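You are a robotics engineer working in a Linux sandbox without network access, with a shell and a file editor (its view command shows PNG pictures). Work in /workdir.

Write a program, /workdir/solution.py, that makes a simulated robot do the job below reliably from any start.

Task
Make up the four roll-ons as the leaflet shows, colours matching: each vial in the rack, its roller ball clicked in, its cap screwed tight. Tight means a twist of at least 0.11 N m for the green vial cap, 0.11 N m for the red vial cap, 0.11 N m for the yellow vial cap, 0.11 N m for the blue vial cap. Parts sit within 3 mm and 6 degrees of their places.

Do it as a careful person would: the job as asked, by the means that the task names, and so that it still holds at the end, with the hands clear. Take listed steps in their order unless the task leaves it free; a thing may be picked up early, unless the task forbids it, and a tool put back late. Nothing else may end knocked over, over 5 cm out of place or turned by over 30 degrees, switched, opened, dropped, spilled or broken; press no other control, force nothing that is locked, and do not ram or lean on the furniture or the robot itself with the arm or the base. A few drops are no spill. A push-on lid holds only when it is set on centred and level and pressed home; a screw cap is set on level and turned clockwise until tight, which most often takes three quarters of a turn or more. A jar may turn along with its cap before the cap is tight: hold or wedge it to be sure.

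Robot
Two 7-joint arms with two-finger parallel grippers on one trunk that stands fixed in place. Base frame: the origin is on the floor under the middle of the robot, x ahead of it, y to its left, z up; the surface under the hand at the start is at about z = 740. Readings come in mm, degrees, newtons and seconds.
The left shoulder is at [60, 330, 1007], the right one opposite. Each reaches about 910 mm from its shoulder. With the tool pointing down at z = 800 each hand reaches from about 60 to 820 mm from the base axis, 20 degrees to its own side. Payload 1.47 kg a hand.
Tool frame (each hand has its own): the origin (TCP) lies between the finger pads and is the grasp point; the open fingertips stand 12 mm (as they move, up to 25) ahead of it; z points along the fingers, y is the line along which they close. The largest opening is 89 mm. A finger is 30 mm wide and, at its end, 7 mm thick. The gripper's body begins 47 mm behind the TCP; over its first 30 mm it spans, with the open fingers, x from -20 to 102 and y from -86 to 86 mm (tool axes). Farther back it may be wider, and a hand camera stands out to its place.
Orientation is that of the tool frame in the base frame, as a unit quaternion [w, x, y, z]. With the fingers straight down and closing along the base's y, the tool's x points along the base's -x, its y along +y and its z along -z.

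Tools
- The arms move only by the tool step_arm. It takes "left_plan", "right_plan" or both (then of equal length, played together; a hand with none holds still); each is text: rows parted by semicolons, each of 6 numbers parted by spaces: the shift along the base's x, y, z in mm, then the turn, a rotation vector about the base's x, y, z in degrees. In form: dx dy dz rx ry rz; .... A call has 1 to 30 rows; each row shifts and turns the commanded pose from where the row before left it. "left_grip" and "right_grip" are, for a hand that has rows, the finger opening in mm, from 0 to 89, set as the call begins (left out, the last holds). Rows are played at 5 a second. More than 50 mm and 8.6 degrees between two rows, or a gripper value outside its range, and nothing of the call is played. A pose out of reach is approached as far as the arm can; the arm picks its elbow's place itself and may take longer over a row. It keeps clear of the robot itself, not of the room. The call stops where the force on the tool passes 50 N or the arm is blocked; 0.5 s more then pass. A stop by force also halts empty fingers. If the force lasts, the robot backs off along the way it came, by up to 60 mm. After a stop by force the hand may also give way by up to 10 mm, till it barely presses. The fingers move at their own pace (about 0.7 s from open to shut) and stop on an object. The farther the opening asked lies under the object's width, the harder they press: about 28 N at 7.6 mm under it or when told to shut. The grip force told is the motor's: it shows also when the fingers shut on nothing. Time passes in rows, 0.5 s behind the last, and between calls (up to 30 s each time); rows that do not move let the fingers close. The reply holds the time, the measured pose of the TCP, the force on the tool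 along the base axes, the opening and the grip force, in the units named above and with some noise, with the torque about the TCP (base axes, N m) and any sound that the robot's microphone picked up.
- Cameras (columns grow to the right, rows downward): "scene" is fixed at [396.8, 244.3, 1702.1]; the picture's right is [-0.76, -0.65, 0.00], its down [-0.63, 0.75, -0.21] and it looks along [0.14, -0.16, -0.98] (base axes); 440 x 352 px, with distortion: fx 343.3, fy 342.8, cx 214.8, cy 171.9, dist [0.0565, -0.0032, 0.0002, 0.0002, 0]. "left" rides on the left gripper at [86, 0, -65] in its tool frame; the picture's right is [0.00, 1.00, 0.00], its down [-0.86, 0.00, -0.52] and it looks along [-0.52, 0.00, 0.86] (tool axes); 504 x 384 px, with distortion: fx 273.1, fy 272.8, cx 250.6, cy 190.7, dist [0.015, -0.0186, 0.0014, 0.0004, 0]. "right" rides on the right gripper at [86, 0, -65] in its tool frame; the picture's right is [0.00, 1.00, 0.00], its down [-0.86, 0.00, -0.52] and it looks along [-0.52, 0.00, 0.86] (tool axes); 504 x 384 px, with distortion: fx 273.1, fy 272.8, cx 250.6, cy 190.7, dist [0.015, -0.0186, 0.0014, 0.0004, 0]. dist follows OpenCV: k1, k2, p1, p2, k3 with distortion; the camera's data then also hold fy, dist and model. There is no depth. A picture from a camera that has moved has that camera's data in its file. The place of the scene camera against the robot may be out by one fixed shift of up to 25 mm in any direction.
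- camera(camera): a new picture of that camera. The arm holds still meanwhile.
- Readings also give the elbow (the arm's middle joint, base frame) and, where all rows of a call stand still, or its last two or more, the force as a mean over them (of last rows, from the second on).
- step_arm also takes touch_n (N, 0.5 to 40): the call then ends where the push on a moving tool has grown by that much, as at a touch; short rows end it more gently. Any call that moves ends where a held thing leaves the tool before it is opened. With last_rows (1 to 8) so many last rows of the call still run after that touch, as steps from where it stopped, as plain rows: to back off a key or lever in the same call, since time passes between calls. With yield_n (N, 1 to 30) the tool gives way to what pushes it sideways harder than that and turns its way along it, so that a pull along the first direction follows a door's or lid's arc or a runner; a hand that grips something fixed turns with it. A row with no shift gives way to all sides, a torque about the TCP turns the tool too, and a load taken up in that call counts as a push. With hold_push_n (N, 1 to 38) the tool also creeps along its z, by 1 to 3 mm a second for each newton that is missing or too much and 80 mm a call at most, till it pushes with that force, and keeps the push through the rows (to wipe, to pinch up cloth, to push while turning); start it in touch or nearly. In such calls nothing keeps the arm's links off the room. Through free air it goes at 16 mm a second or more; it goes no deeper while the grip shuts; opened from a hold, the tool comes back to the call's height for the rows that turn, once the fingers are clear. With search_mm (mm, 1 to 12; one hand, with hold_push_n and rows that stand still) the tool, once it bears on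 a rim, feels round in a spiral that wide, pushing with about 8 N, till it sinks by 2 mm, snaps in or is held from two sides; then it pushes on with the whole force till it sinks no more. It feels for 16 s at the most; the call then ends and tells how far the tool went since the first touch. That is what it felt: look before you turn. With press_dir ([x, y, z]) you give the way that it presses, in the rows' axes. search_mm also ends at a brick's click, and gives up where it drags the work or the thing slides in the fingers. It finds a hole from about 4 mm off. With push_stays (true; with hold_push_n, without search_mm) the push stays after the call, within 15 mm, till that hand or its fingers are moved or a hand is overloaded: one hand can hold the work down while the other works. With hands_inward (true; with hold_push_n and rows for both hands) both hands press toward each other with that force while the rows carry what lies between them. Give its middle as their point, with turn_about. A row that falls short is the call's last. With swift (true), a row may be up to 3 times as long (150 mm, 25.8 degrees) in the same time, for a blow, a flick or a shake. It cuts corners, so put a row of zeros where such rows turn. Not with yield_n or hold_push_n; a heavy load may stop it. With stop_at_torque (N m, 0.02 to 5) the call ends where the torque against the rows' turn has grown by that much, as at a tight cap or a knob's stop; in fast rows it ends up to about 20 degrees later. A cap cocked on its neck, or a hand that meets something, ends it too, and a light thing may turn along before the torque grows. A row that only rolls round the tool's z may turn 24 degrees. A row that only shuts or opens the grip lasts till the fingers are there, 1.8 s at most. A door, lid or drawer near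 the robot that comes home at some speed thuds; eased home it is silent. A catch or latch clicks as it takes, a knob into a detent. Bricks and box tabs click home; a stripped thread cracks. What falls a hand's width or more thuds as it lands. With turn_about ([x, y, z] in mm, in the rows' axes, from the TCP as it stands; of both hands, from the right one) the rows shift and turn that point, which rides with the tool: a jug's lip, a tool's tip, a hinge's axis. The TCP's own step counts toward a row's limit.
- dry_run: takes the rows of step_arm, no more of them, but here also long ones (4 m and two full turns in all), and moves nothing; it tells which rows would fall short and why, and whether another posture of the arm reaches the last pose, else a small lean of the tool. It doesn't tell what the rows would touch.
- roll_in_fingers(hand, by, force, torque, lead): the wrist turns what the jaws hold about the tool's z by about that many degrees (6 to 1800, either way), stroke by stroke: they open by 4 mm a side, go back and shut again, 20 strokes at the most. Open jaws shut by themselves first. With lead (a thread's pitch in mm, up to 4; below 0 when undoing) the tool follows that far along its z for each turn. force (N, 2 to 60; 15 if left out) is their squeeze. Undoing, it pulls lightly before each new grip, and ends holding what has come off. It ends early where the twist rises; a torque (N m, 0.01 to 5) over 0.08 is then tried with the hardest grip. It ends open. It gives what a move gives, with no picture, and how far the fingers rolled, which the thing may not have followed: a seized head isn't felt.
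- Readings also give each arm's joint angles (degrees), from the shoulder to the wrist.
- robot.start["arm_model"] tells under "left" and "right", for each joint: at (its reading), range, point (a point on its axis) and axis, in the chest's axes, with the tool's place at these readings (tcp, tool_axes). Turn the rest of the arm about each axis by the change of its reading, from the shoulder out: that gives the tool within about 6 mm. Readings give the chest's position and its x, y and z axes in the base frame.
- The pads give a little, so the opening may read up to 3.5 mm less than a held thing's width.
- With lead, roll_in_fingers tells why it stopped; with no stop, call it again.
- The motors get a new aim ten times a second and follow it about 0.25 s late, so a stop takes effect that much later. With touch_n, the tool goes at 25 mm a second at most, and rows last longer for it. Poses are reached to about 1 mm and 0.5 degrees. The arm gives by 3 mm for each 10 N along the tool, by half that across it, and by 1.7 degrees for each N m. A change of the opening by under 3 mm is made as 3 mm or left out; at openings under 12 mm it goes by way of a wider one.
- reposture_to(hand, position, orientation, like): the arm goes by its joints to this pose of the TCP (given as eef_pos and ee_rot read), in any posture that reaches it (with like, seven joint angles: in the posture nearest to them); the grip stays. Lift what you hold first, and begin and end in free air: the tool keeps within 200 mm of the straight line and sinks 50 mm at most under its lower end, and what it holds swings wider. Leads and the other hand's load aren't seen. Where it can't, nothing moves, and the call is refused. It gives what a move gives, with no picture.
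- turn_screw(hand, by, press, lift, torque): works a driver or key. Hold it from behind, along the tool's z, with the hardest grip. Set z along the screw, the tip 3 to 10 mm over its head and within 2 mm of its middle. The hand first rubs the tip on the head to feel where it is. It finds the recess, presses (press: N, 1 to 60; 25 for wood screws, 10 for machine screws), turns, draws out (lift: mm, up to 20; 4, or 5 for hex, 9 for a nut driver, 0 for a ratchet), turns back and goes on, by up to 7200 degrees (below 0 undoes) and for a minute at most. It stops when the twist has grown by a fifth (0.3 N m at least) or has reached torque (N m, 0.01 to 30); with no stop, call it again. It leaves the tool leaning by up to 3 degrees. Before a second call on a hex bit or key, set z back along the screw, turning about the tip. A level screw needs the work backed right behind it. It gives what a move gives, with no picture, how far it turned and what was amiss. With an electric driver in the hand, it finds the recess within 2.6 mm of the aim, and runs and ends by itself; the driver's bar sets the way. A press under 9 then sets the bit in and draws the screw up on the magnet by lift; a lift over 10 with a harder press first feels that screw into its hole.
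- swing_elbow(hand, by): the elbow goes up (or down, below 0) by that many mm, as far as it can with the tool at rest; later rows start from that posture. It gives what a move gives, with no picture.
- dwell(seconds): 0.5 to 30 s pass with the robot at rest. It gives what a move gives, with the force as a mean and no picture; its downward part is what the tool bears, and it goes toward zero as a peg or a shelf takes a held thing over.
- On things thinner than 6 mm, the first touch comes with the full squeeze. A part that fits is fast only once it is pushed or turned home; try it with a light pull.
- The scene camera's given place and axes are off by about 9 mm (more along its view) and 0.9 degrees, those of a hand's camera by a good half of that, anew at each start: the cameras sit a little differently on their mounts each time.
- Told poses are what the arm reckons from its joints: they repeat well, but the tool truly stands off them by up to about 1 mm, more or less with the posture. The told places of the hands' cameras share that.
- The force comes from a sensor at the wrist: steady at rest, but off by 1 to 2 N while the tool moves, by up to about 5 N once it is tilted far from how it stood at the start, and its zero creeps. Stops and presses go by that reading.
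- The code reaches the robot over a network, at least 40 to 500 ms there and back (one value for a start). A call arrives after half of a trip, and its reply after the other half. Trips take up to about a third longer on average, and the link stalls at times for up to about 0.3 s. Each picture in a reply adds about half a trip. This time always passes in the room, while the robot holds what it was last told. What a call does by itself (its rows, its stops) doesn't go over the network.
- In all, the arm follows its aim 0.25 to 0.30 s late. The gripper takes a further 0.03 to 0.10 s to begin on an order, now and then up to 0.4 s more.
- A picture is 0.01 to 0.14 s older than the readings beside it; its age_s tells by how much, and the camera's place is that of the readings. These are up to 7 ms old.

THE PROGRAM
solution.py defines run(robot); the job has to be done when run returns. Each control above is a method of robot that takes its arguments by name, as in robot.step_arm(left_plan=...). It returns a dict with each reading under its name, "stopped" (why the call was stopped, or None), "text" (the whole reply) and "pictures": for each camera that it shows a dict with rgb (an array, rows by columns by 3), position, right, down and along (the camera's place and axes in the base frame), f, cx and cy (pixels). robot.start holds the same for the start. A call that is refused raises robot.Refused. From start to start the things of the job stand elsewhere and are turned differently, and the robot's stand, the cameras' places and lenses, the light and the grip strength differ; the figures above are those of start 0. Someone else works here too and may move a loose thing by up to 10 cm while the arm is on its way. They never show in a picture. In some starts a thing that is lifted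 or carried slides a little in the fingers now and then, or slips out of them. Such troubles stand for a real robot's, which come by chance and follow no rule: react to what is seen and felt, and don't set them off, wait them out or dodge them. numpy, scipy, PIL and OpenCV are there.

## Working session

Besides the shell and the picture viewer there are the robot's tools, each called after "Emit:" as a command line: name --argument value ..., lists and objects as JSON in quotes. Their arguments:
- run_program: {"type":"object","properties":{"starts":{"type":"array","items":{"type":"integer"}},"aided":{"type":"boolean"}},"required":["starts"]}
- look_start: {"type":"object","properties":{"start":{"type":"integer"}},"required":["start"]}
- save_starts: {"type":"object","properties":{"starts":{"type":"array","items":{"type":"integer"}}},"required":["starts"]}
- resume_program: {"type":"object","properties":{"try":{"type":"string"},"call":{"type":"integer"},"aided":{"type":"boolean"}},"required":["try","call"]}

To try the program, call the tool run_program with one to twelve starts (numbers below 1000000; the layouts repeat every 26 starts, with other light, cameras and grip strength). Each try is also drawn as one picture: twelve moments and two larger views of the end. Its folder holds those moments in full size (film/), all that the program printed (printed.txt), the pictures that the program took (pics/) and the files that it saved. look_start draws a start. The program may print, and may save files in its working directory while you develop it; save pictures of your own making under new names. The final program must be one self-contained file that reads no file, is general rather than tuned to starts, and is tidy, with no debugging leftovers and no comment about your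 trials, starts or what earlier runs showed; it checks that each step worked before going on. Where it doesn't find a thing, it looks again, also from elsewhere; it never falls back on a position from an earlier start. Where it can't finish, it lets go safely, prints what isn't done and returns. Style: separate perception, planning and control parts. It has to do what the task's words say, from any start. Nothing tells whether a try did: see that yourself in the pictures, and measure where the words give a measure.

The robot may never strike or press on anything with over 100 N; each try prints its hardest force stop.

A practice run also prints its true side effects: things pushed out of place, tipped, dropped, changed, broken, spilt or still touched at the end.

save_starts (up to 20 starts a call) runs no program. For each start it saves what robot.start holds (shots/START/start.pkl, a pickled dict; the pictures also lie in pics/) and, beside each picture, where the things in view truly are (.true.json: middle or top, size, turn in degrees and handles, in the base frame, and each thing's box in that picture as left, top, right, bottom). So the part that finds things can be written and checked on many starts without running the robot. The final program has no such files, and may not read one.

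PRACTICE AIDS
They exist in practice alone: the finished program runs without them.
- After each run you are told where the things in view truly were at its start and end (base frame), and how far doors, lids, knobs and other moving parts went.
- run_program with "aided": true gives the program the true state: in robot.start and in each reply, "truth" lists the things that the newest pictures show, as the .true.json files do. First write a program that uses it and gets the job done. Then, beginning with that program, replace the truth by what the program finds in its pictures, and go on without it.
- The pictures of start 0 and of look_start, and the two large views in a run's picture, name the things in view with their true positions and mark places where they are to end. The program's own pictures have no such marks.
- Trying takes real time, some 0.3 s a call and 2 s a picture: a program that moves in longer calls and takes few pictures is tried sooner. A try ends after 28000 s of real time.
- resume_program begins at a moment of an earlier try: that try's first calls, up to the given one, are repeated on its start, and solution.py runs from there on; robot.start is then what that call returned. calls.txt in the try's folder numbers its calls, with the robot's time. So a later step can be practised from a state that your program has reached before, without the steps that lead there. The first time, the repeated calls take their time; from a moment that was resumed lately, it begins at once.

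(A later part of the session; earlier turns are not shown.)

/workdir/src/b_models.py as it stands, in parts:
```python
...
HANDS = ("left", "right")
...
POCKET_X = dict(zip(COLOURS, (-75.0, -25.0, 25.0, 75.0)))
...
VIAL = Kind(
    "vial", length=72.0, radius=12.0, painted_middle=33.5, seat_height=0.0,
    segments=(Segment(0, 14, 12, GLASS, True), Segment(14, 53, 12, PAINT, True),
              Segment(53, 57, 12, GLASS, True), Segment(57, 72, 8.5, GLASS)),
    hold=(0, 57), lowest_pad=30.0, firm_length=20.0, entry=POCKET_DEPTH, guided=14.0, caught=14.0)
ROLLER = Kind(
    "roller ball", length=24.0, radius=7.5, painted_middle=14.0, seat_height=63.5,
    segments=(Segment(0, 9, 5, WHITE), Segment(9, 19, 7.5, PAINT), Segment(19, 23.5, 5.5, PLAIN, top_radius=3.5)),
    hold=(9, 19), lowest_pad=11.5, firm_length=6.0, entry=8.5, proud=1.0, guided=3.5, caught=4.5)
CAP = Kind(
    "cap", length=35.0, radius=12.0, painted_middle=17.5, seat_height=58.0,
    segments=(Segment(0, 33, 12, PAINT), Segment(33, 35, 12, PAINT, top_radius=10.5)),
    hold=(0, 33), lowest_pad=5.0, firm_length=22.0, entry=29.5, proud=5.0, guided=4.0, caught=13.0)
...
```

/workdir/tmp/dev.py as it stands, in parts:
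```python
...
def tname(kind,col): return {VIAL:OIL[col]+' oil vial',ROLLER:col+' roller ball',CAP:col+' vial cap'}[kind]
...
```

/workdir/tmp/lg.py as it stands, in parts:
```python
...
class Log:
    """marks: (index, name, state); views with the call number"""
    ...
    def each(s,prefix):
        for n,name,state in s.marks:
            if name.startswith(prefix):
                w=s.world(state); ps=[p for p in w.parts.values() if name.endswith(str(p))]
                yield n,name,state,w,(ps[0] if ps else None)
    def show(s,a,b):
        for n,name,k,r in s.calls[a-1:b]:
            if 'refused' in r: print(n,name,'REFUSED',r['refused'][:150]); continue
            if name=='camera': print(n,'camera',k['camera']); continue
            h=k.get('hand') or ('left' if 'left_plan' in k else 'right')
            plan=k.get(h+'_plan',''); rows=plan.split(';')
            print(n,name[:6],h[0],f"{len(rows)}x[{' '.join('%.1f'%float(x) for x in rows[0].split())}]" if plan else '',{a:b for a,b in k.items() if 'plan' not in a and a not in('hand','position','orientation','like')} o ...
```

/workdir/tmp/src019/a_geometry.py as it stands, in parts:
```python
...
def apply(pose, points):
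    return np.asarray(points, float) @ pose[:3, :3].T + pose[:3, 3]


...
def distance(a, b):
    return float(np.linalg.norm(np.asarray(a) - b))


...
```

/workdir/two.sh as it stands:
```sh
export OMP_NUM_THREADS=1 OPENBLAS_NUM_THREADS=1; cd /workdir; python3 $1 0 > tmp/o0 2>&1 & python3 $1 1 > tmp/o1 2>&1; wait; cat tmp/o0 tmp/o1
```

```bash
cd /workdir && cat > tmp/q.py <<'E'
exec(open('/workdir/tmp/lg.py').read())
import sys
runs=sorted(glob.glob('runs/019_*')+glob.glob('runs/022_*'))
runs=[r for r in runs if glob.glob(r+'/log.pkl')]
for run in runs[int(sys.argv[1])::2]:
    L=Log(run[5:])
    picks=list(L.each('pick_up'))
    for n,name,state,w,p in picks:
        # find closing
        seq=[]; h=None; t0=None
        for m,nm,k,r in L.calls[n:n+60]:
            if 'refused' in r or nm=='camera': continue
            if h is None:
                for hh in HANDS:
                    if k.get(hh+'_grip')==0: h=hh; t0=r['time']; first=m; tool=np.array(r[h+'_eef_pos'])
                if h is None: continue
            elif h+'_grip' in k: break
            seq.append(r[h+'_finger_gap']); last=r
            if r['stopped'] and 'left the tool' in r['stopped']: break
        if not seq: continue
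        w_=p.kind.width
        if abs(seq[0]-w_)>2 or np.ptp(seq)>0.7:
            print(run[5:],first,p,seq[:14],'%.0fs'%(last['time']-t0),(last['stopped'] or '')[:50])
E
sh two.sh tmp/q.py
```

```text
019_start0 179 green roller ball [14.5, 14.5, 14.5, 14.5, 14.5, 14.5, 14.5, 14.5, 0.0] 19s stopped in row 6 (left hand): the held thing left 
019_start0 342 green roller ball [0.0] 0s 
019_start10 186 green roller ball [0.0] 0s 
019_start2 251 yellow roller ball [0.0] 0s 
019_start2 493 red cap [24.1, 24.1, 23.4, 23.4, 23.4, 23.4, 23.4] 18s stopped in row 21 (right hand): the force on the t
019_start4 180 green roller ball [23.6, 23.6, 23.6, 23.6, 23.6, 23.6, 23.6, 23.6, 23.6] 19s 
019_start4 285 blue roller ball [23.6, 23.6, 23.6, 23.6, 23.6, 23.6, 23.6, 23.6, 23.6] 19s 
019_start4 492 yellow cap [0.0] 0s 
019_start4 584 yellow cap [34.8, 34.8, 34.8, 34.8, 34.8, 34.8, 34.8, 34.8, 34.8] 22s 
022_start18 152 blue vial [24.3, 0.0] 3s stopped in row 7 (left hand): the held thing left 
022_start18 249 green roller ball [14.4, 14.4, 14.4, 14.4, 14.4, 14.4, 14.4, 14.4, 14.4, 13.1, 13.1, 13.1, 13.1, 13.1] 40s stopped in row 13 (right hand): the force on the t
022_start18 374 blue roller ball [23.6, 23.6, 23.6, 23.6, 23.6, 23.6, 23.6, 23.6] 20s 
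022_start18 665 blue cap [0.0] 0s 
022_start20 424 green cap [35.3, 35.3, 35.3, 35.3, 35.3, 35.3, 35.3, 35.3, 35.3] 17s 
022_start20 559 blue cap [23.8, 23.8, 23.8, 0.0] 6s stopped (right hand): the held thing left the tool
022_start22 247 yellow roller ball [23.7, 23.7, 23.7, 23.7, 23.7, 23.7, 23.7, 23.7, 23.7] 20s 
019_start1 181 green roller ball [23.5, 23.5, 23.5, 23.5, 23.5, 23.5] 14s 
019_start1 275 blue roller ball [14.3, 14.3, 14.3, 0.0] 5s stopped (left hand): the held thing left the tool;
019_start1 493 yellow cap [34.7, 34.7, 34.7, 34.7, 34.7, 34.7, 34.7, 34.7, 34.7] 16s 
019_start11 210 green roller ball [23.5, 23.5, 23.5, 23.5, 23.5, 23.5, 23.5, 23.5, 23.5] 18s stopped in row 14 (right hand): the force on the t
019_start11 236 red roller ball [23.5, 23.5, 23.5, 23.5, 23.5, 23.5, 23.5, 23.5, 23.5] 16s 
019_start11 610 blue cap [24.1, 22.4, 22.1, 22.1, 22.1, 22.1] 14s 
019_start11 643 blue cap [23.5, 23.5, 0.0] 4s stopped (left hand): the held thing left the tool;
019_start9 429 red vial [0.0] 0s 
019_start9 482 yellow roller ball [23.6, 23.6, 23.6, 23.6, 23.6, 23.6, 23.6, 23.6] 18s 
022_start13 273 yellow roller ball [23.6, 23.6, 23.6, 23.6, 23.6, 23.6, 23.6] 14s stopped in row 14 (right hand): the force on the t
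022_start15 425 green cap [34.8, 34.8, 34.8, 34.8, 34.8, 34.8, 34.8, 34.8, 34.8] 24s 
022_start19 305 blue roller ball [0.0] 0s 
022_start19 344 blue roller ball [23.6, 23.6, 23.6, 22.8, 21.9, 0.0] 10s stopped (right hand): the held thing left the tool
022_start19 801 green cap [34.9, 34.9, 34.9, 34.9, 34.9, 34.9, 34.9, 34.9, 34.9] 18s 
022_start19 828 red cap [23.6, 23.6, 23.6, 23.6, 22.8, 22.8, 22.8, 22.8, 22.8] 17s stopped in row 10 (right hand): the force on the t
022_start25 293 red roller ball [0.0] 0s 
022_start25 338 blue roller ball [22.8, 22.8, 22.8, 22.8, 22.8, 22.8, 22.8, 22.8, 22.8, 22.8, 22.8] 20s stopped in row 14 (right hand): the force on the t
```

```bash
cd /workdir && cat > tmp/q.py <<'E'
exec(open('/workdir/tmp/lg.py').read())
for run,n0,name in (('019_start0',179,'green roller'),('022_start18',152,'blue vial'),('022_start20',559,'blue cap'),('019_start1',275,'blue roller'),('019_start11',643,'blue cap'),('022_start19',344,'blue roller')):
    L=Log(run); print(run,name, 'board',L.marks[-1][2]['board'][:3,3].round(0))
    col,kind=name.split(); seen=None; cnt=0
    for m,nm,k,r in L.calls[n0-1:n0+40]:
        if 'refused' in r: continue
        t=[t for t in r.get('truth',[]) if t['name']==tname(col,kind)] if False else [t for t in r.get('truth',[]) if (col in t['name'] or {'green':'rosemary','red':'hibiscus','yellow':'argan','blue':'mint'}[col] in t['name']) and ((kind in t['name']) if kind!='vial' else ('cap' not in t['name'] and 'roller' not in t['name']))]
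        if t and t[0]['centre']!=seen and nm!='camera':
            seen=t[0]['centre']; print('  ',m,nm[:6],r['time'],seen,t[0].get('tilt'),(r.get('stopped') or '')[-30:]); cnt+=1
E
python3 tmp/q.py
```

```text
019_start0 green roller board [618.  60. 748.]
   179 step_a 373.9 [738.0, 260.0, 755.0] 90 
   180 step_a 376.5 [738.0, 261.0, 845.0] 90 
   181 repost 379.6 [549.0, -18.0, 945.0] 104 
   182 repost 382.3 [364.0, -134.0, 842.0] 90 
   183 step_a 387.1 [363.0, -134.0, 768.0] 90 
   184 step_a 388.4 [363.0, -135.0, 768.0] 90 
   185 step_a 389.8 [364.0, -135.0, 768.0] 90 
   186 step_a 391.1 [363.0, -134.0, 768.0] 90 
   187 step_a 392.9 [364.0, -135.0, 747.0] 90 d pose is now the measured one
022_start18 blue vial board [662.  21. 748.]
   152 step_a 296.3 [777.0, 157.0, 784.0] 0 
   154 step_a 299.1 [741.0, 156.0, 760.0] 90 d pose is now the measured one
   184 step_a 353.5 [741.0, 155.0, 760.0] 90 d pose is now the measured one
022_start20 blue cap board [618.  60. 748.]
   559 step_a 1007.4 [653.0, -260.0, 752.0] 90 
   561 step_a 1009.8 [655.0, -262.0, 847.0] 90 
   563 repost 1011.4 [655.0, -262.0, 977.0] 90 
   564 repost 1013.4 [506.0, -110.0, 760.0] 90 d pose is now the measured one
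   565 step_a 1015.3 [501.0, -102.0, 760.0] 90 
019_start1 blue roller board [618. -40. 748.]
   275 step_a 482.0 [739.0, 37.0, 755.0] 90 
   276 step_a 484.3 [740.0, 36.0, 845.0] 90 
   277 repost 485.7 [739.0, 36.0, 975.0] 90 
   278 repost 487.1 [642.0, 133.0, 755.0] 90 d pose is now the measured one
019_start11 blue cap board [616. -47. 748.]
   643 step_a 1246.9 [438.0, -91.0, 758.0] 0 
   644 step_a 1249.3 [441.0, -88.0, 848.0] 0 
   645 repost 1251.2 [494.0, -79.0, 760.0] 89 d pose is now the measured one
   675 step_a 1314.3 [494.0, -80.0, 850.0] 90 
   676 repost 1316.0 [495.0, -80.0, 980.0] 90 
   677 repost 1320.0 [426.0, -90.0, 847.0] 90 
   678 step_a 1323.7 [426.0, -90.0, 772.0] 90 
   679 step_a 1324.7 [426.0, -90.0, 773.0] 90 
   680 step_a 1325.7 [425.0, -90.0, 772.0] 90 
   681 step_a 1326.8 [426.0, -90.0, 771.0] 90 
   682 step_a 1330.5 [426.0, -90.0, 752.0] 90 , as far along as the tool got
   683 step_a 1331.6 [426.0, -91.0, 752.0] 90 
022_start19 blue roller board [656. -22. 748.]
   344 step_a 590.7 [728.0, -24.0, 755.0] 89 
   346 step_a 593.2 [727.0, -24.0, 846.0] 89 
   347 repost 594.6 [728.0, -25.0, 977.0] 89 
   349 repost 597.3 [578.0, -10.0, 974.0] 73 
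   350 repost 599.8 [438.0, -73.0, 973.0] 86 
   351 repost 601.1 [253.0, 145.0, 752.0] 141 d pose is now the measured one
   352 step_a 602.7 [322.0, 382.0, 7.0] 90 
```

```bash
cd /workdir; for s in 18 21 22 25; do echo "== $s"; grep -B5 -A1 "Setback" runs/022_start$s/trace.txt | grep -v "track_roll_on\|^--" | cut -c1-150; done
```

```text
== 18
  84  209s glance_at(red vial) -> (530.7 224.0 746.4|-0.02 0.01 1.00) moved [ 0.4 -0.1  0. ] turned 0.0
  86  214s lower() -> False height -0.2 lateral 0.7 force [ 0.  -0.2  0. ]
  88  217s slide_in_fingers(red vial) -> -0.50 
  89  221s pick_up(red vial) -> None gap 23.9
  90  222s slide_in_fingers(red vial) -> 19.50 
Setback: the red vial does not sit in the fingers as it should.
  97  245s lower() -> False height -0.4 lateral 0.3 force [-0.1 -0.2 -0.3]
 142  316s track_part(blue vial) -> 0.76 moved [ 0.5 -0.7 -1.5] turned 3.1
 142  316s transfer(blue vial) -> left tilt18 open40 cost0 
 146  322s glance_at(blue vial) -> (780.2 156.7 746.6|-0.05 0.01 1.00) moved [ 0.4 -1.   0. ] turned 0.1
 151  329s lower() -> False height -0.6 lateral 0.2 force [-1.5  1.  -0.5]
 153  332s slide_in_fingers(blue vial) -> 0.00 
Setback: the blue vial slipped out of the fingers.
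 154  335s recover() -> None gap 0.0
 248  513s lower() -> False height -0.1 lateral 0.7 force [-0.4 -0.1  0.2]
 250  515s slide_in_fingers(green roller ball) -> -0.50 
 251  519s pick_up(green roller ball) -> None gap 14.4
 252  520s slide_in_fingers(green roller ball) -> 0.00 
 258  536s slide_in_fingers(green roller ball) -> 13.50 
Setback: the green roller ball does not sit in the fingers as it should.
 268  563s lower() -> True height 3.5 lateral 1.1 force [-0.6 -0.1  0.8]
 502 1025s slide_in_fingers(green cap) -> 0.50 
   REFUSED reposture_to it found no way there; nothing moved
 508 1041s slide_in_fingers(green cap) -> -1.00 
 510 1046s lower() -> True height 25.6 lateral 1.0 force [-1.2 -0.2  2.3]
 511 1078s feel_in() -> 25.83 
Setback: the green cap did not go into its place.
 517 1100s lower() -> False height -0.4 lateral 0.3 force [-0.6  0.4  1. ]
 656 1460s track_part(blue cap) -> 0.75 moved [ 0.2 -0.2  0. ] turned 0.2
 656 1461s transfer(blue cap) -> right tilt8 open40 cost0 
 662 1470s glance_at(blue cap) -> (653.3 -244.4 760.0|-0.97 -0.25 0.00) moved [ 0.2 -0.2  0. ] turned 0.0
 664 1475s lower() -> False height -0.7 lateral 0.3 force [-0.7 -0.1  0.7]
Setback: the fingers missed the blue cap.
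 667 1479s recover() -> None gap 40.1
 728 1635s track_part(blue cap) -> 0.00 moved [0. 0. 0.] turned 0.0
 731 1638s track_part(blue cap) -> None moved [0. 0. 0.] turned 0.0
Setback: the blue cap is not where it was.
 731 1638s recover() -> None gap 88.3
== 21
   REFUSED reposture_to it found no way there; nothing moved
   REFUSED reposture_to it found no way there; nothing moved
   REFUSED reposture_to it found no way there; nothing moved
   REFUSED reposture_to it found no way there; nothing moved
   REFUSED reposture_to it found no way there; nothing moved
Setback: there is no free way for the arm.
 306  558s lower() -> True height 11.1 lateral 0.3 force [-0.2  0.2  0.3]
== 22
 208  420s glance_at(red roller ball) -> (756.8 87.7 755.5|-0.89 -0.45 0.00) moved [0.2 0.5 0. ] turned 0.0
 211  426s lower() -> False height -0.0 lateral 0.9 force [0.1 0.1 0.3]
 213  430s slide_in_fingers(red roller ball) -> -2.00 
 214  433s pick_up(red roller ball) -> None gap 14.4
 215  434s slide_in_fingers(red roller ball) -> 2.50 
Setback: the red roller ball does not sit in the fingers as it should.
   REFUSED reposture_to it found no way there; nothing moved
== 25
 286  567s track_part(red roller ball) -> 0.82 moved [ 0.3 -0.7 -0. ] turned 0.5
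 286  572s transfer(red roller ball) -> right tilt8 open31 cost12 STOPOVER 
 290  578s glance_at(red roller ball) -> (716.1 -30.4 755.5|-0.20 -0.98 0.00) moved [-0.7  0.2  0. ] turned 0.0
 292  583s lower() -> False height 1.7 lateral 0.3 force [-0.9 -1.2  3.4]
Setback: the fingers missed the red roller ball.
 295  591s recover() -> None gap 30.8
 340  668s pick_up(blue roller ball) -> None gap 22.8
 349  687s lower() -> True height 0.9 lateral 0.4 force [-1.3  0.1 -1.9]
 351  689s put_down() -> None gap 32.3
 358  698s track_part(red roller ball) -> 0.00 moved [0. 0. 0.] turned 0.0
 361  701s track_part(red roller ball) -> None moved [0. 0. 0.] turned 0.0
Setback: the red roller ball is not where it was.
 361  701s recover() -> None gap 88.9
 382  735s pick_up(yellow roller ball) -> None gap 14.8
 383  736s slide_in_fingers(yellow roller ball) -> 0.00 
 387  747s slide_in_fingers(yellow roller ball) -> 0.50 
 390  754s lower() -> True height 9.4 lateral 0.5 force [-8.6 -3.7  1.6]
 391  791s feel_in() -> 10.40 
Setback: the yellow roller ball did not go into its place.
 399  813s lower() -> False height -0.8 lateral 0.3 force [-0.7 -0.4  0.1]
 562 1150s pick_up(green cap) -> None gap 23.9
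 563 1151s slide_in_fingers(green cap) -> -1.00 
 569 1162s slide_in_fingers(green cap) -> 1.50 
 574 1170s lower() -> True height 20.1 lateral 0.8 force [-3.6 -3.7  1.9]
 575 1202s feel_in() -> 20.12 
Setback: the green cap did not go into its place.
 583 1222s lower() -> True height 1.0 lateral 0.4 force [-1.6 -0.9  0.7]
```

```bash
cd /workdir && cat tmp/fi.py tmp/rk.py; python3 tmp/rk.py 022_start16 022_start17 022_start20 022_start25 022_start18 | cut -c1-200
```

```text
exec(open('/workdir/tmp/lg.py').read())
import re
for run in sys.argv[1:]:
    L=Log(run); tr=open(f'runs/{run}/trace.txt').read().splitlines()
    marks=list(L.each(''))
    for i,(n,name,state,w,p) in enumerate(marks):
        if not name.startswith('fit_in'): continue
        held=state['held'][0]; p=[q for q in w.parts.values() if str(q)==held][0]
        end=[m for m in marks[i+1:] if m[1].startswith(('recover','track_rack'))][0]
        failed=end[1].startswith('recover')
        seq=[c for c in L.calls[n:end[0]] if c[1]=='step_arm' and (c[2].get('touch_n') or c[2].get('search_mm')) and c[3].get('stopped')]
        if not seq: continue
        txt=[]
        for m,_,k,r in seq:
            T={t['name']:t for t in r.get('truth',[])}; t=T.get(tname(p.kind,p.colour)); b=T.get(tname(VIAL,p.colour))
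            if t is None or b is None: txt.append('?'); continue
            seat=apply(w.seat(p),36*Z) if p.kind is VIAL else np.array(b['centre'])+40*Z
            h='left' if 'left_plan' in k else 'right'
            txt.append(f"{m}:{'S' if 'search_mm' in k else 'T'} {(np.array(t['centre'])-seat).round(0).astype(int)} t{t['tilt']}/{b['tilt']}"+(f" went{r.get('the %s tool went since the first touch'%h)} {r['stopped'][22:48]}" if 'search_mm' in k else ''))
        if failed or '-a' in run: print(run[4:],held,'FAILED' if failed else '',' '.join(txt))
exec(open('/workdir/tmp/lg.py').read())
for run in sys.argv[1:]:
    L=Log(run); prev=None; out=[]
    marks=[(n,name) for n,name,_ in L.marks if name.split()[0] in('fit_in','press_home','click_in','screw_down','pick_up','put_down')]
    for n,name,k,r in L.calls:
        t=[t for t in r.get('truth',[]) if t['name']=='vial rack']
        if not t: continue
        t=t[0]; cur=np.array([*t['centre'][:2],t['yaw']])
        if prev is not None:
            d=cur-prev; d[2]=(d[2]+90)%180-90
            if np.abs(d).max()>=2: out.append(f"{n}:{[m for a,m in marks if a<n][-1].replace(' ','_')[:16]}/{name[:4]}{'S' if 'search_mm' in k else ''}{d.astype(int)}")
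        prev=cur
    print(run[4:],'tilt',t['tilt'],*out)
start16 tilt 1 162:fit_in_/stepS[-6 -7 -2]
start17 tilt 0 70:fit_in_/stepS[2 3 0] 99:fit_in_/stepS[-4  8 -1]
start20 tilt 0 162:fit_in_/stepS[-7  5 -1]
start25 tilt 0 533:fit_in_/stepS[3 2 0] 616:fit_in_/stepS[-5  4 -1] 677:fit_in_/stepS[-1  7  0] 736:fit_in_/stepS[1 2 0]
start18 tilt 0
```

```bash
cd /workdir && python3 tmp/fi.py 022_start18 022_start25 | cut -c1-260; cat > tmp/q.py <<'E'
exec(open('/workdir/tmp/lg.py').read())
import collections
runs=sorted(r for r in glob.glob('runs/022_*') if glob.glob(r+'/log.pkl'))
for run in runs[int(sys.argv[1])::2]:
    L=Log(run[5:]); marks=list(L.each('')); out=[]
    for i,(n,name,state,w,p) in enumerate(marks):
        if not name.startswith('fit_in'): continue
        held=state['held'][0]; p=[q for q in w.parts.values() if str(q)==held][0]
        end=[m for m in marks[i+1:] if m[1].startswith(('recover','track_rack'))][0]
        seq=[c for c in L.calls[n:end[0]] if c[1]=='step_arm' and (c[2].get('touch_n') or c[2].get('search_mm')) and c[3].get('stopped')]
        if not any('search_mm' in c[2] for c in seq): continue
        txt=[]
        for m,_,k,r in seq:
            T={t['name']:t for t in r.get('truth',[])}; t=T.get(tname(p.kind,p.colour)); b=T.get(tname(VIAL,p.colour)); rk=T.get('vial rack')
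            if t is None or b is None: txt.append('?'); continue
            if p.kind is VIAL and rk:
                a=np.radians(rk['yaw']); 
                cands=[np.array(rk['centre'])+s*np.array([np.cos(a)*POCKET_X[p.colour]-np.sin(a)*10,np.sin(a)*POCKET_X[p.colour]+np.cos(a)*10,0])+(17-23+36)*Z for s in (1,-1)]
                seat=min(cands,key=lambda c:distance(c,apply(w.seat(p),36*Z)))
            elif p.kind is VIAL: seat=apply(w.seat(p),36*Z)
            else: seat=np.array(b['centre'])+40*Z
            h='left' if 'left_plan' in k else 'right'
            txt.append(f"{m}:{'S' if 'search_mm' in k else 'T'}{(np.array(t['centre'])-seat).round(0).astype(int)}t{t['tilt']}/{b['tilt']}"+(f" F{np.round(r[h+'_ft_force']).astype(int)}" if 'search_mm' not in k else ' '+r['stopped'][22:44]))
        print(run[9:],held[:12],'FAILED' if end[1].startswith('recover') else '',' '.join(txt))
E
sh two.sh tmp/q.py | sort | cut -c1-200
```

```text
start18 green cap FAILED 510:T [ 1  1 29] t179/0
start25 yellow roller ball FAILED 390:T [-3  5  8] t7/0
start25 green cap FAILED 574:T [ 3  4 24] t0/0
start12 yellow cap  496:T[ 1  0 13]t0/0 F[-1 -1  4] 497:S[0 0 4]t0/0  hand): it sank and be
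start13 blue vial  171:T[-1  1 21]t1/1 F[ 0 -1  0] 172:S[1 1 2]t0/0  hand): it sank and be
start13 red vial  102:T[ 1  2 21]t1/1 F[0 0 0] 103:S[0 1 1]t1/1 t hand): it sank and b
start15 green cap  637:T[-1 -2 22]t0/1 F[0 0 0] 638:S[ 1 -2  5]t2/2 t hand): it sank and b
start15 yellow rolle  271:T[-1 -3  8]t4/0 F[ 1 -2 -3] 272:S[-1  1  1]t2/1  hand): it sank and be
start15 yellow vial  121:T[ 1  0 19]t0/0 F[0 0 0] 122:S[0 0 1]t0/0  hand): it sank and be
start16 green vial  62:T[ 0 -1 21]t1/1 F[0 0 0] 63:S[-1 -1  2]t1/1  hand): it sank and be
start17 red cap  398:T[ 1  1 13]t1/0 F[ 4  1 -3] 399:S[0 1 5]t1/1 t hand): it sank and b
start18 blue vial  223:T[ 4  2 22]t4/4 F[-2  4  1] 224:S[0 1 1]t3/3  hand): it sank and be
start18 red vial  183:T[-1  1 19]t2/2 F[-1  0 -1] 184:S[-1  1  1]t1/1  hand): it sank and be
start20 blue cap  663:T[ 1 -1 13]t0/0 F[0 1 0] 664:S[0 0 5]t1/1  hand): it sank and be
start20 red cap  460:T[ 2  1 22]t1/0 F[ 0 -1 -1] 461:S[0 0 5]t1/1 t hand): it sank and b
start20 red vial  97:T[ 0 -1 20]t0/0 F[0 0 0] 98:S[0 0 1]t1/1  hand): it sank and be
start22 blue cap  634:T[ 0  3 23]t1/1 F[ 1  1 -2] 635:S[-1  0  4]t1/1 t hand): it sank and b
start22 green roller  328:T[2 0 7]t3/1 F[2 0 2] 329:S[-1  0  1]t2/1 t hand): it sank and b
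start25 blue cap  735:T[-2  3 24]t1/0 F[-9 -4  3] 736:S[0 0 5]t1/1 t hand): it sank and b
start25 blue roller   435:T[ 0 -3  8]t17/1 F[2 0 0] 436:S[2 0 2]t6/3  hand): it sank and be
start25 blue vial  194:T[ 1  0 19]t0/0 F[0 0 0] 195:S[1 0 1]t0/0  hand): it sank and be
start25 yellow cap  675:T[-1  2 22]t1/0 F[-9 -4  3] 676:S[-1  1  4]t2/2 t hand): it sank and b
start25 yellow vial  159:T[ 1  0 20]t2/2 F[0 0 0] 160:S[ 0 -1  1]t0/0  hand): it sank and be
```

```bash
cd /workdir && cat > tmp/q.py <<'E'
exec(open('/workdir/tmp/lg.py').read())
L=Log('022_start25')
for a,b in ((386,392),(569,576),(672,678),(732,737)):
    L.show(a,b); print()
for n in (387,388,389,390,391,569,570,573,574,575):
    r=L.calls[n-1][3]; print(n,[(t['name'][:10],t['centre'],t['tilt']) for t in r.get('truth',[]) if t['name'] in (tname(ROLLER,'yellow'),tname(VIAL,'yellow'),tname(CAP,'green'),tname(VIAL,'green'))], r.get('left_joint angles'), r.get('right_joint angles'))
L=Log('022_start16'); L.show(159,163); print(L.calls[161][3]['text'][-400:])
E
python3 tmp/q.py | cut -c1-330
```

```text
386 camera right
387 camera right
388 step_a r 5x[-0.0 -0.0 -9.3 -0.0 0.0 0.0] {'touch_n': 7} [576.2 -82.7 860.2] F [-8.6 -3.7  1.1] M [0.16, 0.13, 1.38] gap 14.8  
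389 step_a r 2x[-0.4 -0.1 0.1 0.3 -0.0 -0.2]  [576.1 -82.7 860.1] F [-8.7 -3.7  1.2] M [0.17, 0.14, 1.39] gap 14.8  
390 step_a r 14x[-0.0 -0.0 -1.5 0.0 0.0 0.0] {'touch_n': 4} [576.1 -82.5 857.2] F [-8.6 -3.7  1.6] M [0.15, 0.12, 1.36] gap 14.8 stopped in row 5 (right hand): the force on the tool changed by as much as was asked; the commanded pose now lies on the row's line, as far along as the tool got 
391 step_a r 1x[0.0 0.0 0.0 0.0 0.0 0.0] {'hold_push_n': 10, 'search_mm': 5, 'press_dir': [-0.0038640293729239788, -0.00417320557730629, -0.9999838266853193]} [574.  -86.8 858.2] F [-6.  -0.3  9.1] M [0.13, -0.05, 1.41] gap 14.4  
392 step_a r 5x[0.4 0.8 9.7 -0.1 0.2 -0.1]  [574.2 -85.5 901.7] F [-8.2 -3.4  1.3] M [0.18, 0.12, 1.3] gap 14.4  

569 camera right
570 step_a r 2x[0.0 -0.0 -9.5 -0.0 0.0 0.0] {'touch_n': 7} [ 537.5 -198.7  876.3] F [-3.4 -3.8  1.5] M [-0.12, 0.0, -0.37] gap 23.9  
571 step_a r 2x[-0.2 -0.4 0.1 -0.1 -0.1 0.2]  [ 537.6 -198.8  876.2] F [-3.3 -3.8  1.5] M [-0.12, 0.0, -0.37] gap 23.9  
572 step_a r 2x[-0.3 -0.3 0.2 -0.1 -0.1 -0.3]  [ 536.7 -199.4  876.4] F [-3.4 -3.5  1.5] M [-0.12, -0.01, -0.39] gap 23.9  
573 step_a r 2x[0.6 0.3 -0.0 0.3 0.3 -0.2]  [ 538.3 -199.8  876. ] F [-3.4 -3.9  1.3] M [-0.08, -0.01, -0.38] gap 23.9  
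574 step_a r 26x[0.0 -0.0 -1.4 0.0 0.0 0.0] {'touch_n': 4} [ 538.1 -199.   867. ] F [-3.6 -3.7  1.9] M [-0.12, 0.0, -0.39] gap 23.9 stopped in row 10 (right hand): the force on the tool changed by as much as was asked; the commanded pose now lies on the row's line, as far along as the tool got 
575 step_a r 1x[0.0 0.0 0.0 0.0 0.0 0.0] {'hold_push_n': 10, 'search_mm': 5, 'press_dir': [0.003765453232395799, -0.0016020865320518322, -0.9999916273052982]} [ 541.1 -202.1  867. ] F [-4.8 -3.6 10.6] M [0.0, 0.09, -0.34] gap 23.9  
576 step_a r 3x[-1.3 1.0 9.5 -0.2 -0.0 -0.1]  [ 536.9 -199.8  891. ] F [-3.3 -3.7  1.5] M [-0.12, 0.0, -0.36] gap 23.9  

672 step_a r 2x[0.5 0.2 -0.5 0.1 0.1 -0.1]  [575.3 -86.2 868.1] F [-9.  -4.5  2.2] M [0.2, 0.31, 1.31] gap 23.6  
673 step_a r 2x[-0.8 0.2 0.9 0.1 0.1 0.1]  [574.3 -85.9 869.9] F [-8.9 -4.4  2.1] M [0.2, 0.29, 1.29] gap 23.6  
674 step_a r 2x[0.2 -0.1 -0.9 -0.3 -0.3 -0.0]  [574.5 -85.8 868.5] F [-8.9 -4.4  2.3] M [0.21, 0.33, 1.28] gap 23.6  
675 step_a r 26x[-0.0 -0.0 -1.4 0.0 0.0 0.0] {'touch_n': 4} [575.1 -86.2 858.3] F [-8.8 -4.4  3.1] M [0.2, 0.34, 1.26] gap 23.6 stopped in row 11 (right hand): the force on the tool changed by as much as was asked; the commanded pose now lies on the row's line, as far along as the tool got 
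676 step_a r 1x[0.0 0.0 0.0 0.0 0.0 0.0] {'hold_push_n': 10, 'search_mm': 5, 'press_dir': [-0.00034977671642536743, -0.0056472803968396585, -0.999983992812069]} [574.7 -86.7 848.2] F [-11.2  -5.8   1.6] M [0.12, 0.53, 1.28] gap 23.6 stopped in row 1 (right hand): it sank and bears again, or is held from two sides; the commanded 
677 step_a r 1x[0.0 0.0 0.0 0.0 0.0 0.0] {'hold_push_n': 10, 'search_mm': 5, 'press_dir': [-0.00034977671642536743, -0.0056472803968396585, -0.999983992812069]} [574.2 -80.3 840.3] F [-13.5  -1.8  11.3] M [0.33, 0.58, 1.34] gap 23.6  
678 step_a r 1x[0.0 0.0 0.0 0.0 0.0 0.0] {'right_grip': 33.6} [574.2 -80.3 840.4] F [-9.2 -4.1  2. ] M [0.19, 0.29, 1.33] gap 33.4  

732 camera right
733 step_a r 3x[0.0 -0.0 -8.5 -0.0 0.0 -0.0] {'touch_n': 7} [598.9 -35.6 870.2] F [-8.6 -3.4  2. ] M [0.28, 0.09, 1.18] gap 23.9  
734 step_a r 2x[-0.3 0.2 0.5 -0.2 -0.0 0.0]  [598.9 -35.5 870.6] F [-8.6 -3.4  2.2] M [0.29, 0.1, 1.17] gap 23.9  
735 step_a r 26x[0.0 -0.0 -1.4 0.0 0.0 0.0] {'touch_n': 4} [598.9 -35.2 863.4] F [-8.8 -3.8  2.9] M [0.27, 0.1, 1.21] gap 23.9 stopped in row 9 (right hand): the force on the tool changed by as much as was asked; the commanded pose now lies on the row's line, as far along as the tool got 
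736 step_a r 1x[0.0 0.0 0.0 0.0 0.0 0.0] {'hold_push_n': 10, 'search_mm': 5, 'press_dir': [0.004029845750839442, -0.003057383060392978, -0.9999872062941839]} [602.3 -34.3 843.8] F [-8.6 -4.   3.1] M [0.25, 0.08, 1.2] gap 23.9 stopped in row 1 (right hand): it sank and bears again, or is held from two sides; the commanded pose is
737 step_a r 1x[0.0 0.0 0.0 0.0 0.0 0.0] {'right_grip': 33.9} [602.3 -34.3 843.7] F [-8.6 -3.7  2.2] M [0.28, 0.12, 1.23] gap 33.4  

387 [('rosemary o', [536.0, -186.0, 796.0], 0), ('argan oil ', [590.0, -101.0, 796.0], 0), ('green vial', [718.0, -261.0, 760.0], 90), ('yellow rol', [587.0, -97.0, 894.0], 7)] None None
388 [('rosemary o', [536.0, -186.0, 796.0], 0), ('argan oil ', [590.0, -101.0, 796.0], 0), ('green vial', [718.0, -261.0, 760.0], 90), ('yellow rol', [587.0, -96.0, 847.0], 7)] [-44.6, -48.7, 26.5, 134.1, 19.6, 91.0, 154.1] [63.7, 53.1, -16.2, 91.5, -69.3, 90.0, 141.1]
389 [('rosemary o', [536.0, -186.0, 796.0], 0), ('argan oil ', [590.0, -101.0, 796.0], 0), ('green vial', [718.0, -261.0, 760.0], 90), ('yellow rol', [587.0, -96.0, 847.0], 7)] [-44.6, -48.7, 26.5, 134.1, 19.6, 91.0, 154.1] [63.7, 53.1, -16.2, 91.5, -69.3, 89.9, 141.5]
390 [('rosemary o', [536.0, -186.0, 796.0], 0), ('argan oil ', [590.0, -101.0, 796.0], 0), ('green vial', [718.0, -261.0, 760.0], 90), ('yellow rol', [587.0, -96.0, 844.0], 7)] [-44.6, -48.7, 26.5, 134.1, 19.6, 91.0, 154.1] [63.6, 53.5, -16.2, 91.3, -69.2, 89.9, 141.7]
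391 [('rosemary o', [534.0, -186.0, 795.0], 2), ('argan oil ', [587.0, -103.0, 797.0], 5), ('green vial', [718.0, -261.0, 760.0], 90), ('yellow rol', [586.0, -100.0, 845.0], 6)] [-44.6, -48.7, 26.5, 134.1, 19.6, 91.0, 154.1] [64.1, 52.6, -16.6, 93.2, -69.7, 89.2, 143.2]
569 [('rosemary o', [539.0, -184.0, 796.0], 0), ('argan oil ', [593.0, -99.0, 796.0], 0), ('green vial', [541.0, -180.0, 888.0], 0), ('yellow rol', [593.0, -99.0, 836.0], 0)] None None
570 [('rosemary o', [539.0, -184.0, 796.0], 0), ('argan oil ', [593.0, -99.0, 796.0], 0), ('green vial', [541.0, -180.0, 869.0], 0), ('yellow rol', [593.0, -99.0, 836.0], 0)] [-44.5, -48.7, 26.4, 134.3, 19.8, 90.8, 154.0] [-73.8, 54.7, 67.2, 130.2, 53.4, 42.6, -139.9]
573 [('rosemary o', [539.0, -184.0, 796.0], 0), ('argan oil ', [593.0, -99.0, 796.0], 0), ('green vial', [542.0, -181.0, 869.0], 0), ('yellow rol', [593.0, -99.0, 836.0], 0)] [-44.5, -48.7, 26.4, 134.3, 19.8, 90.8, 154.0] [-73.7, 54.6, 67.1, 130.0, 53.2, 42.8, -139.7]
574 [('rosemary o', [539.0, -184.0, 796.0], 0), ('argan oil ', [593.0, -99.0, 796.0], 0), ('green vial', [542.0, -180.0, 860.0], 0), ('yellow rol', [593.0, -99.0, 836.0], 0)] [-44.5, -48.7, 26.4, 134.3, 19.8, 90.8, 154.0] [-72.9, 55.8, 66.0, 129.6, 52.8, 42.4, -140.5]
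575 [('rosemary o', [540.0, -185.0, 796.0], 2), ('argan oil ', [593.0, -99.0, 796.0], 0), ('green vial', [545.0, -183.0, 860.0], 1), ('yellow rol', [593.0, -99.0, 836.0], 0)] [-44.5, -48.7, 26.3, 134.3, 19.8, 90.8, 154.0] [-72.5, 56.6, 65.3, 128.4, 51.7, 43.6, -139.9]
159 step_a r 2x[0.6 1.0 0.9 -0.1 -0.2 0.0]  [442.8 -36.5 839.7] F [ 0.6  0.1 -0.4] M [-0.01, 0.08, -0.02] gap 24.0  
160 step_a r 2x[-0.6 -0.7 -0.7 0.4 0.1 0.0]  [442.4 -37.3 838.9] F [ 0.7 -0.2 -0.7] M [0.04, 0.09, 0.0] gap 24.0  
161 step_a r 25x[0.0 0.0 -1.4 0.0 0.0 0.0] {'touch_n': 4} [442.4 -37.5 831.6] F [ 1.7 -0.4 -0.5] M [0.04, 0.03, 0.01] gap 24.0 stopped in row 9 (right hand): the force on the tool changed by as much as was asked; the commanded pose now lies on the row's line, as far along as the tool got 
162 step_a r 1x[0.0 0.0 0.0 0.0 0.0 0.0] {'hold_push_n': 10, 'search_mm': 5, 'press_dir': [0.016307563281348088, 0.005030960827895738, -0.9998543658018267]} [437.6 -41.2 812.1] F [ 2.9 -1.   7.9] M [-0.07, 0.01, 0.02] gap 24.0  
163 step_a r 1x[0.0 0.0 0.0 0.0 0.0 0.0] {'right_grip': 34.0} [437.6 -41.3 812.3] F [ 0.2  0.  -0.5] M [0.01, 0.03, 0.0] gap 34.1  
-0.07, 0.01, 0.02]
right_finger_gap: 24.0
right_grasp_force: 28.0
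right_joint angles: [39.0, 13.8, -1.4, 128.2, -0.1, 36.3, 49.1]
right_elbow: [155.0, -254.9, 1279.1]
right joints allow a turn about the tool's z of: [170.0, -260.0]
the right tool went since the first touch: [-5.9, -4.1, -0.4]
chest position: [0.1, -0.1, 1006.9]
chest axes: [[1.0, 0.0, 0.0001], [0.0, 1.0, 0.0], [-0.0001, 0.0, 1.0]]
```

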